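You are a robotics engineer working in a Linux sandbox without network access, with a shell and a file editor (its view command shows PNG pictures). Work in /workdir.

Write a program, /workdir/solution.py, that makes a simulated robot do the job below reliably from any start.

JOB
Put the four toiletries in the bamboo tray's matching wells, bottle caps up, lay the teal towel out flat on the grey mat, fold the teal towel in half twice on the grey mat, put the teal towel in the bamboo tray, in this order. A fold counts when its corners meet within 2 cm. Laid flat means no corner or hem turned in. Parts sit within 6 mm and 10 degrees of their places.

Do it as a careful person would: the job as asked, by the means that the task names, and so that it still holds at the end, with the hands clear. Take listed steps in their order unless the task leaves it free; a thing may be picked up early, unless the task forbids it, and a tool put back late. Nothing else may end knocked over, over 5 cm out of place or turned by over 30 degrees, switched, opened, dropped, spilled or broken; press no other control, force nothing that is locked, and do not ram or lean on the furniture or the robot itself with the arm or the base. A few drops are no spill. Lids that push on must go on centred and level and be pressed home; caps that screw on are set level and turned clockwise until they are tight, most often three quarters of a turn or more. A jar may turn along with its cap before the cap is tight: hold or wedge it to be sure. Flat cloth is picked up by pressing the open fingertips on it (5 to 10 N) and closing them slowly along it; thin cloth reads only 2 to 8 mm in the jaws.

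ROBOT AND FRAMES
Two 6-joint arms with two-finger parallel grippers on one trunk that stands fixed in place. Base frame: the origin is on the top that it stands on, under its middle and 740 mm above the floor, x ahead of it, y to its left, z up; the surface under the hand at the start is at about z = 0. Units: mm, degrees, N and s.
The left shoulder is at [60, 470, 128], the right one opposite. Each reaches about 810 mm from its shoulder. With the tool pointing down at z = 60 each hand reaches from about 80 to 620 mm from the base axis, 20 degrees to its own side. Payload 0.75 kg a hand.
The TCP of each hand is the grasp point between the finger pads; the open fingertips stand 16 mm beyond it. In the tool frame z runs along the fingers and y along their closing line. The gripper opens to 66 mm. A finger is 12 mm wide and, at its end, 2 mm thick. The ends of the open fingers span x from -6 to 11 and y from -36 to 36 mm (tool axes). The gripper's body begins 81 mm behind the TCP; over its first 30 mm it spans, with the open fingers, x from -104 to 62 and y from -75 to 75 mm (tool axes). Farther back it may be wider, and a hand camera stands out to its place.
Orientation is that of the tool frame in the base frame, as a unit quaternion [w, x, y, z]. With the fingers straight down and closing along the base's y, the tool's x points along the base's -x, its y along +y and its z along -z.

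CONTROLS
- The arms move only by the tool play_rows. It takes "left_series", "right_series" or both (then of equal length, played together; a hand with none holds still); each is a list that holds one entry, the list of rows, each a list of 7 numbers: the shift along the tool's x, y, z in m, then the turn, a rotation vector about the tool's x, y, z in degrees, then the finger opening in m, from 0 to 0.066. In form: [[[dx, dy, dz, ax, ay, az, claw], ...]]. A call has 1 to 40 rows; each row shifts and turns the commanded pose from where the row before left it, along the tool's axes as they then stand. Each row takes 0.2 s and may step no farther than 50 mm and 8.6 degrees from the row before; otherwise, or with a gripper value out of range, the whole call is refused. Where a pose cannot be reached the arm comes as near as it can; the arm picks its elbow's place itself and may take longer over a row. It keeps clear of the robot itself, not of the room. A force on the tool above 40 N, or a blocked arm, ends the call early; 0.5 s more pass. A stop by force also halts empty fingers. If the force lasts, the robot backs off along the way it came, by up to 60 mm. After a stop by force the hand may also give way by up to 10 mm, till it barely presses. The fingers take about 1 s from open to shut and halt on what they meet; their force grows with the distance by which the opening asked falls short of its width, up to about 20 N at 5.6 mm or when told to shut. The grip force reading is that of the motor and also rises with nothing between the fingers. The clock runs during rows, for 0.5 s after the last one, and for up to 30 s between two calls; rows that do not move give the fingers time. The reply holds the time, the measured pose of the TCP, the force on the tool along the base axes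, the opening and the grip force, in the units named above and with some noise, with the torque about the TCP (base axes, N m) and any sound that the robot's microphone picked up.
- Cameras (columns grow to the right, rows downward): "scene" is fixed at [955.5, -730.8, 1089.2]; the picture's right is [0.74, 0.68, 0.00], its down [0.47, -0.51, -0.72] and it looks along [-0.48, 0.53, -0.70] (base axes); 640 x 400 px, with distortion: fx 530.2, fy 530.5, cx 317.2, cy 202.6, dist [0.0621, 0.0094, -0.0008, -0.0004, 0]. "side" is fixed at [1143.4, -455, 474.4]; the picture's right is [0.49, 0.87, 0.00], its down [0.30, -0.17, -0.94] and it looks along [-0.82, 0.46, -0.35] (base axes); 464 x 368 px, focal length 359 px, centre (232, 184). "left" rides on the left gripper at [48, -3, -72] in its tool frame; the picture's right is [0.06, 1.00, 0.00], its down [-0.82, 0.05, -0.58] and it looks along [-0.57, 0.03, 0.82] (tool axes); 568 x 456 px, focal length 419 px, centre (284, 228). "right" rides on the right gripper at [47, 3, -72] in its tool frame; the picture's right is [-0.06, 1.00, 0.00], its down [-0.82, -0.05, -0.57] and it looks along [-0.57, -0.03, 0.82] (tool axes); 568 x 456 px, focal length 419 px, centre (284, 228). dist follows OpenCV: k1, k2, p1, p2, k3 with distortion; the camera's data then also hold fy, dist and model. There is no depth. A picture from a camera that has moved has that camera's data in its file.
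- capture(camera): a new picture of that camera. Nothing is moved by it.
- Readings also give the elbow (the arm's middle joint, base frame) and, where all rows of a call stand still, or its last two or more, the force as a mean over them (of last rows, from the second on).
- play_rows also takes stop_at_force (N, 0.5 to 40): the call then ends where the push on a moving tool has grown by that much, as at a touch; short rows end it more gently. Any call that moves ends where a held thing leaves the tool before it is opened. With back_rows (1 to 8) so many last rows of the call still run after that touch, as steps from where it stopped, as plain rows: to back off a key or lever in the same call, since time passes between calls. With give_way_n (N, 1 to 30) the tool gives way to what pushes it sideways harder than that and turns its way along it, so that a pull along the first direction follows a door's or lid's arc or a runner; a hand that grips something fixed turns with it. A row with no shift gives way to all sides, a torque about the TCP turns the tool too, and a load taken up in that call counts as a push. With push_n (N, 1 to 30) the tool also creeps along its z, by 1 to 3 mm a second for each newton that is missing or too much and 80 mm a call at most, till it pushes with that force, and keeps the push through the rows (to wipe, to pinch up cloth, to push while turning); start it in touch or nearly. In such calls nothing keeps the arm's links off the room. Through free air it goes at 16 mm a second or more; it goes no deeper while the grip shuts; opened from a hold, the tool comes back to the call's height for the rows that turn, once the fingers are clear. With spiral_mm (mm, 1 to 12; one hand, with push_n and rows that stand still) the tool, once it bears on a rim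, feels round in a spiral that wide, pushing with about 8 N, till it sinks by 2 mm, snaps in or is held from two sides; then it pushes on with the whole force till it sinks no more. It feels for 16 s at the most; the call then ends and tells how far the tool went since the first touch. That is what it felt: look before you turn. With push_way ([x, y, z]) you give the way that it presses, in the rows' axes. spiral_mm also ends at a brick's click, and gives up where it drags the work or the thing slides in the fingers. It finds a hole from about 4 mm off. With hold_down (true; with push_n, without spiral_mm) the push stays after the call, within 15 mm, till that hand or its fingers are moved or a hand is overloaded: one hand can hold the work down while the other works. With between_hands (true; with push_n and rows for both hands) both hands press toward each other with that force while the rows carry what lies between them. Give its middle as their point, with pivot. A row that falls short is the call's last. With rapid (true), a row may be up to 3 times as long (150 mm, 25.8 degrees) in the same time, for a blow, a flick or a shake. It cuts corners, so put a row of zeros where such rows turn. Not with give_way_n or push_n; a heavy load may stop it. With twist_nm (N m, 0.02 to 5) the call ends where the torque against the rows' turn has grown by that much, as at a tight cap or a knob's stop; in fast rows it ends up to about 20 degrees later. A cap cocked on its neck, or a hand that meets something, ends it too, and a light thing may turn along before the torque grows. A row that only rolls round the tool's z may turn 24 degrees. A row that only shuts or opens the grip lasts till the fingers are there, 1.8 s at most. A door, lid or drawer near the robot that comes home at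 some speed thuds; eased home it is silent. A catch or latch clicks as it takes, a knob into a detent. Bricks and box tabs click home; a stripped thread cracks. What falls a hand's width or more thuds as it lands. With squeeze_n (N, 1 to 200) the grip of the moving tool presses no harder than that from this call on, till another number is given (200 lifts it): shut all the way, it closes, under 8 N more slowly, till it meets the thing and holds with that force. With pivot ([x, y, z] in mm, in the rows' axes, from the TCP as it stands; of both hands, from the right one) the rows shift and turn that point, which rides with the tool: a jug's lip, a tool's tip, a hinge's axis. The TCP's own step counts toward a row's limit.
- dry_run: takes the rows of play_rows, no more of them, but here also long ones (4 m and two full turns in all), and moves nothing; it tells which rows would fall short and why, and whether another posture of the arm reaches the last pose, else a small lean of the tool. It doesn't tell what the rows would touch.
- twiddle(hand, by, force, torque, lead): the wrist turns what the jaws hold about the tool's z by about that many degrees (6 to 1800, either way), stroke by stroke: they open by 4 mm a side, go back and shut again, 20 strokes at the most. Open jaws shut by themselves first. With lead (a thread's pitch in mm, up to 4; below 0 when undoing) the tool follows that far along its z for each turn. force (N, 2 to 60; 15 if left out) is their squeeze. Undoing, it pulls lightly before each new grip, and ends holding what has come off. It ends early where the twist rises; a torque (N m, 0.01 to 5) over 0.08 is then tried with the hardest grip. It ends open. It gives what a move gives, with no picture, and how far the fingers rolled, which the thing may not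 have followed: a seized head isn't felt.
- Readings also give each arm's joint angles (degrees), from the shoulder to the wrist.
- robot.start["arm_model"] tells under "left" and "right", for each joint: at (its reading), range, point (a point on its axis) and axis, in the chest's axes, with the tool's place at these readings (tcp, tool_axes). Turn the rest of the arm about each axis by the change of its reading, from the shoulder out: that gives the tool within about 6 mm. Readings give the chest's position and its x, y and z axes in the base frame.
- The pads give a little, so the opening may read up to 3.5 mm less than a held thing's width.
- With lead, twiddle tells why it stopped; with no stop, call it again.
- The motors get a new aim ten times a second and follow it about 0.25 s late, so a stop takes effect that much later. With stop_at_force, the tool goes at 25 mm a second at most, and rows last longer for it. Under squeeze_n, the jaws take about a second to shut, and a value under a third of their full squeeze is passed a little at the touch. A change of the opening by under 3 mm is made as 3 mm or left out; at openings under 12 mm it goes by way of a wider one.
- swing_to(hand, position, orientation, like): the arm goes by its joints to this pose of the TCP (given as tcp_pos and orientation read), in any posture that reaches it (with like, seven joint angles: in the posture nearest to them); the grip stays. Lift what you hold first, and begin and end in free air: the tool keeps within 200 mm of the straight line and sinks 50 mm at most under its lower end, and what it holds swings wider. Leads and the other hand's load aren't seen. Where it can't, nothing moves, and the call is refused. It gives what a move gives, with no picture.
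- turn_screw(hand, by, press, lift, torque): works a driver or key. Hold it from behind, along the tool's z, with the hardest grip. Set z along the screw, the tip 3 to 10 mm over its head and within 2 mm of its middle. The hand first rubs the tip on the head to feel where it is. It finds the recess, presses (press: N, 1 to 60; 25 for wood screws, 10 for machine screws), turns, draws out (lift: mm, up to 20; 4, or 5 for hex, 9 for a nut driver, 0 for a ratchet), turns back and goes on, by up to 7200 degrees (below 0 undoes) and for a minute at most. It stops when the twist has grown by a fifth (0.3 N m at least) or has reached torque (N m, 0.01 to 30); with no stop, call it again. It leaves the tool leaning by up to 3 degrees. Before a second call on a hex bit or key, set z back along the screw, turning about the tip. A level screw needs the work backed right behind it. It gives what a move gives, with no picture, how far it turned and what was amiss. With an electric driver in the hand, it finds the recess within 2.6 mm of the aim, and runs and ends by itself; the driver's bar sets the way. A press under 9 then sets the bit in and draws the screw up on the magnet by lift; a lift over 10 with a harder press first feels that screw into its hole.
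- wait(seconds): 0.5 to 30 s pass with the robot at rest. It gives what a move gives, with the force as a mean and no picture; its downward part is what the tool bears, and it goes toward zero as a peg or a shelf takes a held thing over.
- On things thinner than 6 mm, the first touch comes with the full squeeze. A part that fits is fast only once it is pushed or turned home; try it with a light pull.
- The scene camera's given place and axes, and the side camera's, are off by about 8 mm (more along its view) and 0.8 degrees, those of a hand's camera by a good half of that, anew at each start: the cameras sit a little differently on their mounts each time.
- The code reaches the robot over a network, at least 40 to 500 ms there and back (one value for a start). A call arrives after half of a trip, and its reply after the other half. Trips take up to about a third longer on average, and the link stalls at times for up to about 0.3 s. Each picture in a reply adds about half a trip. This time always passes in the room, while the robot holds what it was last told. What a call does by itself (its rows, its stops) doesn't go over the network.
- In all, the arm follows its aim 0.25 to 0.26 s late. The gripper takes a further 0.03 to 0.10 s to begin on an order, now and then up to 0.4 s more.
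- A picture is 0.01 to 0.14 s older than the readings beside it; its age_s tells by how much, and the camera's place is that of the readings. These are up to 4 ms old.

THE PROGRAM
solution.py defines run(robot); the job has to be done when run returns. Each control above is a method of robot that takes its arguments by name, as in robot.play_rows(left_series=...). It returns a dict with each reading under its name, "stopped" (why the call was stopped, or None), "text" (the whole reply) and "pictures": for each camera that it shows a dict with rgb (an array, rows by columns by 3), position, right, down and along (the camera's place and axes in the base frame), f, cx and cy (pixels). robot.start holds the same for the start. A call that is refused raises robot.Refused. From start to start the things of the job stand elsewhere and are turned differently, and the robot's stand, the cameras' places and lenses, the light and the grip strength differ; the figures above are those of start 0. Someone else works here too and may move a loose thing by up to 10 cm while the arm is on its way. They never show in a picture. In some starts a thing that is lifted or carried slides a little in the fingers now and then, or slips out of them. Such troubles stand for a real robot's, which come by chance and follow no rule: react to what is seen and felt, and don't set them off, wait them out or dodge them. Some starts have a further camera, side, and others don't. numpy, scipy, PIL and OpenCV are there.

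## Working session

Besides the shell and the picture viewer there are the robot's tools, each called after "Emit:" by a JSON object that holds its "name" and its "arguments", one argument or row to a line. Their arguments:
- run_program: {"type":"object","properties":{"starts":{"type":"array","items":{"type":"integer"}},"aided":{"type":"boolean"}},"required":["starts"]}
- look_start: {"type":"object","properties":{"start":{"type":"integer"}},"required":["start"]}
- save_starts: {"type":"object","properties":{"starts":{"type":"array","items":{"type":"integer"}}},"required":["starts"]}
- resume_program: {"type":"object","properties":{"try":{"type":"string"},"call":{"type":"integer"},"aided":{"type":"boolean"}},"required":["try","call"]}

Start 0 reads:
time_s: 0.0
left_tcp_pos: [353.7, 221.4, 221.8]
left_orientation: [-0.006, 0.003, 1.0, 0.005]
left_wrist_force: [-0.6, 0.0, 0.1]
left_wrist_torque: [-0.04, -0.07, 0.0]
left_finger_gap: 66.0
left_grip_force: 0.0
left_joint angles: [40.3, 5.5, 0.0, 84.4, 0.0, 91.1, 39.9]
left_elbow: [127.0, 413.1, 421.0]
right_tcp_pos: [333.9, -112.9, 221.1]
right_orientation: [-0.004, 0.0, 1.0, -0.006]
right_wrist_force: [0.6, -0.4, 0.2]
right_wrist_torque: [0.04, -0.03, -0.02]
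right_finger_gap: 66.0
right_grip_force: 0.0
right_joint angles: [52.5, 19.1, 0.0, 65.4, -0.1, 96.4, 52.4]
right_elbow: [154.0, -346.8, 392.1]
chest position: [-0.0, -0.1, 128.0]
chest axes: [[1.0, -0.0004, 0.0], [0.0004, 1.0, 0.0], [0.0, 0.0, 1.0]]
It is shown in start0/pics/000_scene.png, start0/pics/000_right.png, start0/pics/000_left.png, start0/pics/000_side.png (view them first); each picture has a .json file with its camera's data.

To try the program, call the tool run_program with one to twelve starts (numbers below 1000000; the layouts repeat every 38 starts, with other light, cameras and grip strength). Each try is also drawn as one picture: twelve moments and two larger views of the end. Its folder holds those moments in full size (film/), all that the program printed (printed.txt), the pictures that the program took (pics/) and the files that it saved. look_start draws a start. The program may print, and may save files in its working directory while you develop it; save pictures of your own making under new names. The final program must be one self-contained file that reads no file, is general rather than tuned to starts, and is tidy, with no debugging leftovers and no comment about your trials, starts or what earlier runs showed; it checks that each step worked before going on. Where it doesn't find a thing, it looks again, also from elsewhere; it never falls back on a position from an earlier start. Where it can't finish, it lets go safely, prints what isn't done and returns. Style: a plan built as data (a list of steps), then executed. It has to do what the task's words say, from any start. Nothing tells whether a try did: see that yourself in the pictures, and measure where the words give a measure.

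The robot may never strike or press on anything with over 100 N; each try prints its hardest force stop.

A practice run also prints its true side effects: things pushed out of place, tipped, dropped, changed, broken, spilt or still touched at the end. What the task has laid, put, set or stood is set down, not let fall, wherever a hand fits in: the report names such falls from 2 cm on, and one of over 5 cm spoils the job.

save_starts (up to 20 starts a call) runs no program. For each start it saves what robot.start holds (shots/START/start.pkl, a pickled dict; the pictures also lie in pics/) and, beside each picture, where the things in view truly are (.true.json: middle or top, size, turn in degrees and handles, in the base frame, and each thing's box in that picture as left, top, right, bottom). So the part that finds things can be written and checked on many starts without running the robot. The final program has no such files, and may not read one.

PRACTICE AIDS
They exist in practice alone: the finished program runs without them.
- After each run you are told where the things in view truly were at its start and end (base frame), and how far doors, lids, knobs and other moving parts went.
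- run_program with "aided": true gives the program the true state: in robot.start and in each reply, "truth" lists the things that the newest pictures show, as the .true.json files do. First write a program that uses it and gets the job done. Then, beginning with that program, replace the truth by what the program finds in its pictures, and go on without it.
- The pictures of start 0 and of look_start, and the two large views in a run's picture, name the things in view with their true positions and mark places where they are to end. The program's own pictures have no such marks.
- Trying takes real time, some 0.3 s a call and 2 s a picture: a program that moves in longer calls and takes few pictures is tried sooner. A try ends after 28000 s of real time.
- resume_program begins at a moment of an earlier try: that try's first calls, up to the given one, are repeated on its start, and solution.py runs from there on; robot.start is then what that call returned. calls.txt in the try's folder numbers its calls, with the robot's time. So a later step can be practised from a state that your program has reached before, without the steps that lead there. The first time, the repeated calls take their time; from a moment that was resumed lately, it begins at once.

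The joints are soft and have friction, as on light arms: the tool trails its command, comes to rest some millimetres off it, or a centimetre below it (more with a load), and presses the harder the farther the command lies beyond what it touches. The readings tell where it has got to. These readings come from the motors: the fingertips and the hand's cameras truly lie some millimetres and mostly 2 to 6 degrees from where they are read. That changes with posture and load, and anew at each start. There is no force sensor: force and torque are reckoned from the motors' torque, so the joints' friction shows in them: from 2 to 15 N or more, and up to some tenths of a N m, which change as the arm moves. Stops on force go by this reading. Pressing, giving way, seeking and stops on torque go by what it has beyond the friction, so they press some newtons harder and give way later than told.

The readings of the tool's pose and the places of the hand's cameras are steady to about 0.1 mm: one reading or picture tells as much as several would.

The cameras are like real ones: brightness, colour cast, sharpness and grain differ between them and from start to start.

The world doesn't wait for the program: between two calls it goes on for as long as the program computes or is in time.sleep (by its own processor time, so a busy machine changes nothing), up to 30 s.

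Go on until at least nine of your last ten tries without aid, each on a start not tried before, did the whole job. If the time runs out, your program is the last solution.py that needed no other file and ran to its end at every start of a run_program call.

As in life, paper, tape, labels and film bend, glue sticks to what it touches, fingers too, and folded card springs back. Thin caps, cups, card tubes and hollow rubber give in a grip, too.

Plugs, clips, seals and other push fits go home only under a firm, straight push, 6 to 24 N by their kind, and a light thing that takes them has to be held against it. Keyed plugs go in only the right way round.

```bash
cd /workdir; ls -laR . | head -50; nproc; free -g; python3 -c "import cv2, scipy, numpy; print(cv2.__version__, scipy.__version__, numpy.__version__)"; python3 --version; pip list 2>/dev/null
```

```text
.:
total 16
drwxr-xr-x  4 agent agent 4096 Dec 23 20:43 .
drwxr-xr-x 22 root  root  4096 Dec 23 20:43 ..
drwxr-xr-x  2 agent agent 4096 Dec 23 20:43 pics
drwxr-xr-x  3 agent agent 4096 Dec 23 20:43 start0

./pics:
total 8
drwxr-xr-x 2 agent agent 4096 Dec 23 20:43 .
drwxr-xr-x 4 agent agent 4096 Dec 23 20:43 ..

./start0:
total 12
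drwxr-xr-x 3 agent agent 4096 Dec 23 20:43 .
drwxr-xr-x 4 agent agent 4096 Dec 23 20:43 ..
drwxr-xr-x 2 agent agent 4096 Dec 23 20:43 pics

./start0/pics:
total 1256
drwxr-xr-x 2 agent agent   4096 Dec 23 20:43 .
drwxr-xr-x 3 agent agent   4096 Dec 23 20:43 ..
-rw-r--r-- 1 agent agent    195 Jan  1  1970 000_left.json
-rw-r--r-- 1 agent agent 300820 Jan  1  1970 000_left.png
-rw-r--r-- 1 agent agent    198 Jan  1  1970 000_right.json
-rw-r--r-- 1 agent agent 313563 Jan  1  1970 000_right.png
-rw-r--r-- 1 agent agent    273 Jan  1  1970 000_scene.json
-rw-r--r-- 1 agent agent 393445 Jan  1  1970 000_scene.png
-rw-r--r-- 1 agent agent    195 Jan  1  1970 000_side.json
-rw-r--r-- 1 agent agent 242379 Jan  1  1970 000_side.png
2
               total        used        free      shared  buff/cache   available
Mem:               3           0           3           0           0           3
Swap:              0           0           0
4.12.0 1.16.1 2.3.5
Python 3.13.15
```

View /workdir/start0/pics/000_scene.png

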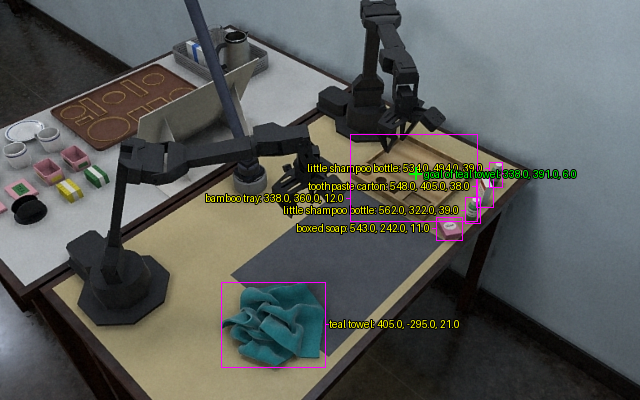

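View /workdir/start0/pics/000_right.png

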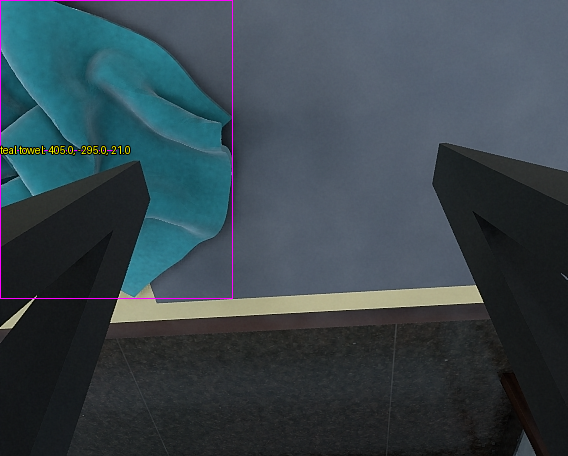

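View /workdir/start0/pics/000_left.png

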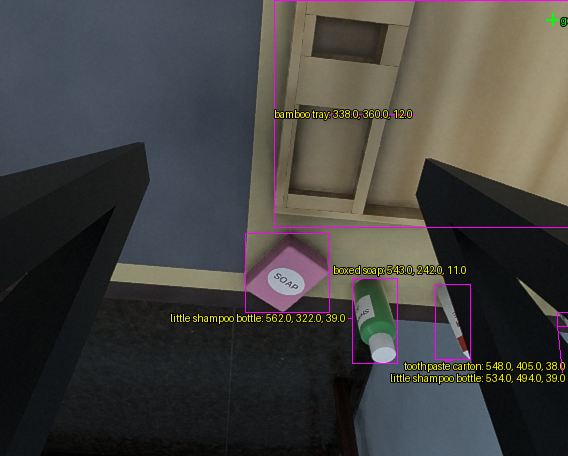

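View /workdir/start0/pics/000_side.png

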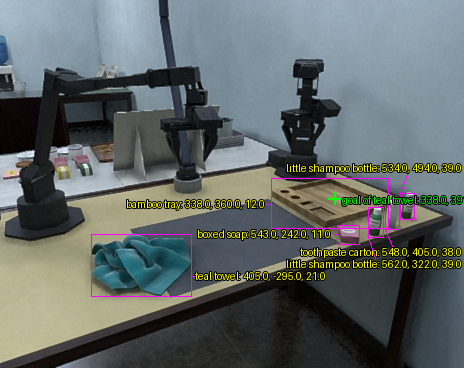

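Emit:
{"name": "save_starts", "arguments": {
  "starts": [0,1,2,3,4,5,6,7,8,9,10,11,12,13,14,15,16,17,18,19]
}}

```text
shots/0: start.pkl, pics/000_scene.true.json, pics/000_right.true.json, pics/000_left.true.json, pics/000_side.true.json
shots/1: start.pkl, pics/000_scene.true.json, pics/000_right.true.json, pics/000_left.true.json, pics/000_side.true.json
shots/2: start.pkl, pics/000_scene.true.json, pics/000_right.true.json, pics/000_left.true.json, pics/000_side.true.json
shots/3: start.pkl, pics/000_scene.true.json, pics/000_right.true.json, pics/000_left.true.json, pics/000_side.true.json
shots/4: start.pkl, pics/000_scene.true.json, pics/000_right.true.json, pics/000_left.true.json, pics/000_side.true.json
shots/5: start.pkl, pics/000_scene.true.json, pics/000_right.true.json, pics/000_left.true.json, pics/000_side.true.json
shots/6: start.pkl, pics/000_scene.true.json, pics/000_right.true.json, pics/000_left.true.json, pics/000_side.true.json
shots/7: start.pkl, pics/000_scene.true.json, pics/000_right.true.json, pics/000_left.true.json, pics/000_side.true.json
shots/8: start.pkl, pics/000_scene.true.json, pics/000_right.true.json, pics/000_left.true.json, pics/000_side.true.json
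shots/9: start.pkl, pics/000_scene.true.json, pics/000_right.true.json, pics/000_left.true.json, pics/000_side.true.json
shots/10: start.pkl, pics/000_scene.true.json, pics/000_right.true.json, pics/000_left.true.json, pics/000_side.true.json
shots/11: start.pkl, pics/000_scene.true.json, pics/000_right.true.json, pics/000_left.true.json, pics/000_side.true.json
shots/12: start.pkl, pics/000_scene.true.json, pics/000_right.true.json, pics/000_left.true.json, pics/000_side.true.json
shots/13: start.pkl, pics/000_scene.true.json, pics/000_right.true.json, pics/000_left.true.json, pics/000_side.true.json
shots/14: start.pkl, pics/000_scene.true.json, pics/000_right.true.json, pics/000_left.true.json, pics/000_side.true.json
shots/15: start.pkl, pics/000_scene.true.json, pics/000_right.true.json, pics/000_left.true.json, pics/000_side.true.json
shots/16: start.pkl, pics/000_scene.true.json, pics/000_right.true.json, pics/000_left.true.json, pics/000_side.true.json
shots/17: start.pkl, pics/000_scene.true.json, pics/000_right.true.json, pics/000_left.true.json, pics/000_side.true.json
shots/18: start.pkl, pics/000_scene.true.json, pics/000_right.true.json, pics/000_left.true.json, pics/000_side.true.json
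shots/19: start.pkl, pics/000_scene.true.json, pics/000_right.true.json, pics/000_left.true.json, pics/000_side.true.json
```

```bash
cd /workdir; cat start0/pics/*.json; ls -R shots | head -40
```

```text
{"position": [306.0, 217.2, 293.8], "right": [-0.0537, 0.9985, 0.0113], "down": [0.8234, 0.0379, 0.5662], "along": [0.5649, 0.0397, -0.8242], "f": 418.7, "cx": 284.0, "cy": 228.0, "age_s": 0.091}{"position": [286.8, -108.7, 293.3], "right": [0.0602, 0.9982, -0.0127], "down": [0.8206, -0.0422, 0.5698], "along": [0.5683, -0.0448, -0.8217], "f": 418.7, "cx": 284.0, "cy": 228.0, "age_s": 0.079}{"position": [955.5, -730.8, 1089.2], "right": [0.736, 0.677, 0.0], "down": [0.4727, -0.5138, -0.7159], "along": [-0.4847, 0.5269, -0.6982], "f": 530.2, "cx": 317.2, "cy": 202.6, "fy": 530.5, "dist": [0.0621, 0.0094, -0.0008, -0.0004, 0], "model": "radial", "age_s": 0.087}{"position": [1143.4, -455.0, 474.4], "right": [0.4894, 0.8721, 0.0], "down": [0.3049, -0.1711, -0.9369], "along": [-0.817, 0.4585, -0.3497], "f": 359.4, "cx": 232.0, "cy": 184.0, "age_s": 0.087}shots:
0
1
10
11
12
13
14
15
16
17
18
19
2
3
4
5
6
7
8
9

shots/0:
pics
start.pkl

shots/0/pics:
000_left.json
000_left.png
000_left.true.json
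000_right.json
000_right.png
000_right.true.json
000_scene.json
000_scene.png
000_scene.true.json
000_side.json
000_side.png
000_side.true.json
```

Emit:
{"name": "save_starts", "arguments": {
  "starts": [20,21,22,23,24,25,26,27,28,29,30,31,32,33,34,35,36,37]
}}

```text
shots/20: start.pkl, pics/000_scene.true.json, pics/000_right.true.json, pics/000_left.true.json, pics/000_side.true.json
shots/21: start.pkl, pics/000_scene.true.json, pics/000_right.true.json, pics/000_left.true.json, pics/000_side.true.json
shots/22: start.pkl, pics/000_scene.true.json, pics/000_right.true.json, pics/000_left.true.json, pics/000_side.true.json
shots/23: start.pkl, pics/000_scene.true.json, pics/000_right.true.json, pics/000_left.true.json, pics/000_side.true.json
shots/24: start.pkl, pics/000_scene.true.json, pics/000_right.true.json, pics/000_left.true.json, pics/000_side.true.json
shots/25: start.pkl, pics/000_scene.true.json, pics/000_right.true.json, pics/000_left.true.json, pics/000_side.true.json
shots/26: start.pkl, pics/000_scene.true.json, pics/000_right.true.json, pics/000_left.true.json, pics/000_side.true.json
shots/27: start.pkl, pics/000_scene.true.json, pics/000_right.true.json, pics/000_left.true.json, pics/000_side.true.json
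shots/28: start.pkl, pics/000_scene.true.json, pics/000_right.true.json, pics/000_left.true.json, pics/000_side.true.json
shots/29: start.pkl, pics/000_scene.true.json, pics/000_right.true.json, pics/000_left.true.json, pics/000_side.true.json
shots/30: start.pkl, pics/000_scene.true.json, pics/000_right.true.json, pics/000_left.true.json, pics/000_side.true.json
shots/31: start.pkl, pics/000_scene.true.json, pics/000_right.true.json, pics/000_left.true.json, pics/000_side.true.json
shots/32: start.pkl, pics/000_scene.true.json, pics/000_right.true.json, pics/000_left.true.json, pics/000_side.true.json
shots/33: start.pkl, pics/000_scene.true.json, pics/000_right.true.json, pics/000_left.true.json, pics/000_side.true.json
shots/34: start.pkl, pics/000_scene.true.json, pics/000_right.true.json, pics/000_left.true.json, pics/000_side.true.json
shots/35: start.pkl, pics/000_scene.true.json, pics/000_right.true.json, pics/000_left.true.json, pics/000_side.true.json
shots/36: start.pkl, pics/000_scene.true.json, pics/000_right.true.json, pics/000_left.true.json, pics/000_side.true.json
shots/37: start.pkl, pics/000_scene.true.json, pics/000_right.true.json, pics/000_left.true.json, pics/000_side.true.json
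```

```bash
cd /workdir; cat shots/0/pics/000_scene.true.json; echo; cat shots/0/pics/000_left.true.json; echo; python3 -c "
import pickle
d=pickle.load(open('shots/0/start.pkl','rb'))
for k,v in d.items():
    if k=='pictures':
        for c,p in v.items(): print(c,{a:(b if a!='rgb' else b.shape) for a,b in p.items()})
    else: print(k,':',v)
"
```

```text
{"time_s": 0.0, "things": [{"name": "boxed soap", "centre": [543.0, 242.0, 11.0], "size": [46.0, 62.0, 22.0], "yaw": 55.0, "tilt": 0, "foot_top_z": [0.0, 22.0], "box": [436, 217, 462, 240]}, {"name": "toothpaste carton", "centre": [548.0, 405.0, 38.0], "size": [40.0, 20.0, 75.0], "yaw": -41.0, "tilt": 0, "foot_top_z": [0.0, 75.0], "box": [476, 177, 493, 207]}, {"name": "little shampoo bottle", "centre": [562.0, 322.0, 39.0], "size": [30.0, 30.0, 78.0], "yaw": 7.0, "tilt": 0, "foot_top_z": [0.0, 78.0], "box": [465, 197, 480, 223]}, {"name": "little shampoo bottle", "centre": [534.0, 494.0, 39.0], "size": [30.0, 30.0, 78.0], "yaw": 70.0, "tilt": 0, "foot_top_z": [0.0, 78.0], "box": [489, 162, 502, 187]}, {"name": "teal towel", "centre": [405.0, -295.0, 21.0], "corners": [[330.0, -385.0, 16.0], [542.0, -282.0, 3.0], [382.0, -164.0, 3.0], [295.0, -271.0, 23.0]], "top_z": 68.0, "own_corners": [[426.0, -331.0, 3.0], [330.0, -385.0, 16.0], [382.0, -164.0, 3.0], [542.0, -282.0, 3.0]], "lies_open": 0.33, "box": [221, 282, 325, 367]}, {"name": "grey mat", "top": [385.0, -30.0, 0.0], "size": [470.0, 340.0], "yaw": 90.0}, {"name": "bamboo tray", "top": [338.0, 391.0, 6.0], "size": [196.0, 258.0], "yaw": 90.0}, {"name": "bamboo tray", "centre": [338.0, 360.0, 12.0], "size": [270.0, 270.0, 24.0], "yaw": 90.0, "tilt": 0, "foot_top_z": [0.0, 24.0], "box": [350, 134, 477, 221]}]}
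{"time_s": 0.0, "things": [{"name": "boxed soap", "centre": [543.0, 242.0, 11.0], "size": [46.0, 62.0, 22.0], "yaw": 55.0, "tilt": 0, "foot_top_z": [0.0, 22.0], "box": [245, 233, 329, 312]}, {"name": "toothpaste carton", "centre": [548.0, 405.0, 38.0], "size": [40.0, 20.0, 75.0], "yaw": -41.0, "tilt": 0, "foot_top_z": [0.0, 75.0], "box": [435, 284, 470, 359]}, {"name": "little shampoo bottle", "centre": [562.0, 322.0, 39.0], "size": [30.0, 30.0, 78.0], "yaw": 7.0, "tilt": 0, "foot_top_z": [0.0, 78.0], "box": [352, 278, 397, 363]}, {"name": "little shampoo bottle", "centre": [534.0, 494.0, 39.0], "size": [30.0, 30.0, 78.0], "yaw": 70.0, "tilt": 0, "foot_top_z": [0.0, 78.0], "box": [557, 312, 568, 326]}, {"name": "teal towel", "centre": [405.0, -295.0, 21.0], "corners": [[330.0, -385.0, 16.0], [542.0, -282.0, 3.0], [382.0, -164.0, 3.0], [295.0, -271.0, 23.0]], "top_z": 68.0, "own_corners": [[426.0, -331.0, 3.0], [330.0, -385.0, 16.0], [382.0, -164.0, 3.0], [542.0, -282.0, 3.0]], "lies_open": 0.33}, {"name": "grey mat", "top": [385.0, -30.0, 0.0], "size": [470.0, 340.0], "yaw": 90.0}, {"name": "bamboo tray", "top": [338.0, 391.0, 6.0], "size": [196.0, 258.0], "yaw": 90.0}, {"name": "bamboo tray", "centre": [338.0, 360.0, 12.0], "size": [270.0, 270.0, 24.0], "yaw": 90.0, "tilt": 0, "foot_top_z": [0.0, 24.0], "box": [274, 0, 568, 227]}]}
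stopped : None
text : time_s: 0.0
left_tcp_pos: [353.7, 221.4, 221.8]
left_orientation: [-0.006, 0.003, 1.0, 0.005]
left_wrist_force: [-0.6, 0.0, 0.1]
left_wrist_torque: [-0.04, -0.07, 0.0]
left_finger_gap: 66.0
left_grip_force: 0.0
left_joint angles: [40.3, 5.5, 0.0, 84.4, 0.0, 91.1, 39.9]
left_elbow: [127.0, 413.1, 421.0]
right_tcp_pos: [333.9, -112.9, 221.1]
right_orientation: [-0.004, 0.0, 1.0, -0.006]
right_wrist_force: [0.6, -0.4, 0.2]
right_wrist_torque: [0.04, -0.03, -0.02]
right_finger_gap: 66.0
right_grip_force: 0.0
right_joint angles: [52.5, 19.1, 0.0, 65.4, -0.1, 96.4, 52.4]
right_elbow: [154.0, -346.8, 392.1]
chest position: [-0.0, -0.1, 128.0]
chest axes: [[1.0, -0.0004, 0.0], [0.0004, 1.0, 0.0], [0.0, 0.0, 1.0]]
time_s : 0.0
left_tcp_pos : [353.7, 221.4, 221.8]
left_orientation : [-0.006, 0.003, 1.0, 0.005]
left_wrist_force : [-0.6, 0.0, 0.1]
left_wrist_torque : [-0.04, -0.07, 0.0]
left_finger_gap : 66.0
left_grip_force : 0.0
left_joint angles : [40.3, 5.5, 0.0, 84.4, 0.0, 91.1, 39.9]
left_elbow : [127.0, 413.1, 421.0]
right_tcp_pos : [333.9, -112.9, 221.1]
right_orientation : [-0.004, 0.0, 1.0, -0.006]
right_wrist_force : [0.6, -0.4, 0.2]
right_wrist_torque : [0.04, -0.03, -0.02]
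right_finger_gap : 66.0
right_grip_force : 0.0
right_joint angles : [52.5, 19.1, 0.0, 65.4, -0.1, 96.4, 52.4]
right_elbow : [154.0, -346.8, 392.1]
chest position : [-0.0, -0.1, 128.0]
chest axes : [[1.0, -0.0004, 0.0], [0.0004, 1.0, 0.0], [0.0, 0.0, 1.0]]
scene {'position': array([ 955.5, -730.8, 1089.2]), 'right': array([0.736, 0.677, 0.   ]), 'down': array([ 0.4727, -0.5138, -0.7159]), 'along': array([-0.4847,  0.5269, -0.6982]), 'f': 530.2, 'cx': 317.2, 'cy': 202.6, 'fy': 530.5, 'dist': array([ 0.0621,  0.0094, -0.0008, -0.0004,  0.    ]), 'model': 'radial', 'age_s': 0.087, 'rgb': (400, 640, 3)}
right {'position': array([ 286.8, -108.7,  293.3]), 'right': array([ 0.0602,  0.9982, -0.0127]), 'down': array([ 0.8206, -0.0422,  0.5698]), 'along': array([ 0.5683, -0.0448, -0.8217]), 'f': 418.7, 'cx': 284.0, 'cy': 228.0, 'age_s': 0.079, 'rgb': (456, 568, 3)}
left {'position': array([306. , 217.2, 293.8]), 'right': array([-0.0537,  0.9985,  0.0113]), 'down': array([0.8234, 0.0379, 0.5662]), 'along': array([ 0.5649,  0.0397, -0.8242]), 'f': 418.7, 'cx': 284.0, 'cy': 228.0, 'age_s': 0.091, 'rgb': (456, 568, 3)}
side {'position': array([1143.4, -455. ,  474.4]), 'right': array([0.4894, 0.8721, 0.    ]), 'down': array([ 0.3049, -0.1711, -0.9369]), 'along': array([-0.817 ,  0.4585, -0.3497]), 'f': 359.4, 'cx': 232.0, 'cy': 184.0, 'age_s': 0.087, 'rgb': (368, 464, 3)}
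arm_model : {'left': {'at': [40.25, 5.47, 0.0, 84.4, 0.02, 91.07, 39.93], 'range': [[-175.0, 175.0], [-104.0, 70.0], [0.0, 0.0], [2.0, 178.0], [-175.0, 175.0], [-105.0, 126.0], [-175.0, 175.0]], 'point': [[60.0, 470.0, -48.0], [60.0, 470.0, 0.0], [60.0, 470.0, 0.0], [127.1, 413.2, 293.0], [279.7, 284.0, 293.4], [356.0, 219.4, 293.6], [354.7, 220.4, 188.9]], 'axis': [[0.0, 0.0, -1.0], [0.6461, 0.7632, 0.0], [0.0, 0.0, 0.0], [0.6461, 0.7632, 0.0], [-0.7632, 0.6461, -0.0021], [0.6461, 0.7632, -0.0004], [0.0128, -0.0103, 0.9999]], 'slides': [False, False, False, False, False, False, False], 'tcp': [353.6, 221.4, 93.9], 'tool_axes': [[-0.9999, 0.0048, 0.0121], [0.0049, 0.9999, 0.0103], [-0.012, 0.0103, -0.9999]]}, 'right': {'at': [52.52, 19.1, 0.0, 65.39, -0.06, 96.39, 52.42], 'range': [[-175.0, 175.0], [-104.0, 70.0], [0.0, 0.0], [2.0, 178.0], [-175.0, 175.0], [-105.0, 126.0], [-175.0, 175.0]], 'point': [[60.0, -470.0, -48.0], [60.0, -470.0, 0.0], [60.0, -470.0, 0.0], [154.0, -347.4, 264.0], [275.1, -189.4, 283.2], [335.7, -110.4, 292.8], [334.8, -111.8, 188.1]], 'axis': [[0.0, 0.0, 1.0], [-0.7936, 0.6085, 0.0], [0.0, 0.0, 0.0], [-0.7936, 0.6085, 0.0], [0.6057, 0.7899, 0.096], [-0.7935, 0.6085, -0.001], [-0.0085, -0.0128, -0.9999]], 'slides': [False, False, False, False, False, False, False], 'tcp': [334.1, -113.0, 93.1], 'tool_axes': [[-1.0, -0.0008, 0.0077], [-0.0009, 0.9999, -0.0128], [-0.0077, -0.0128, -0.9999]]}}
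```

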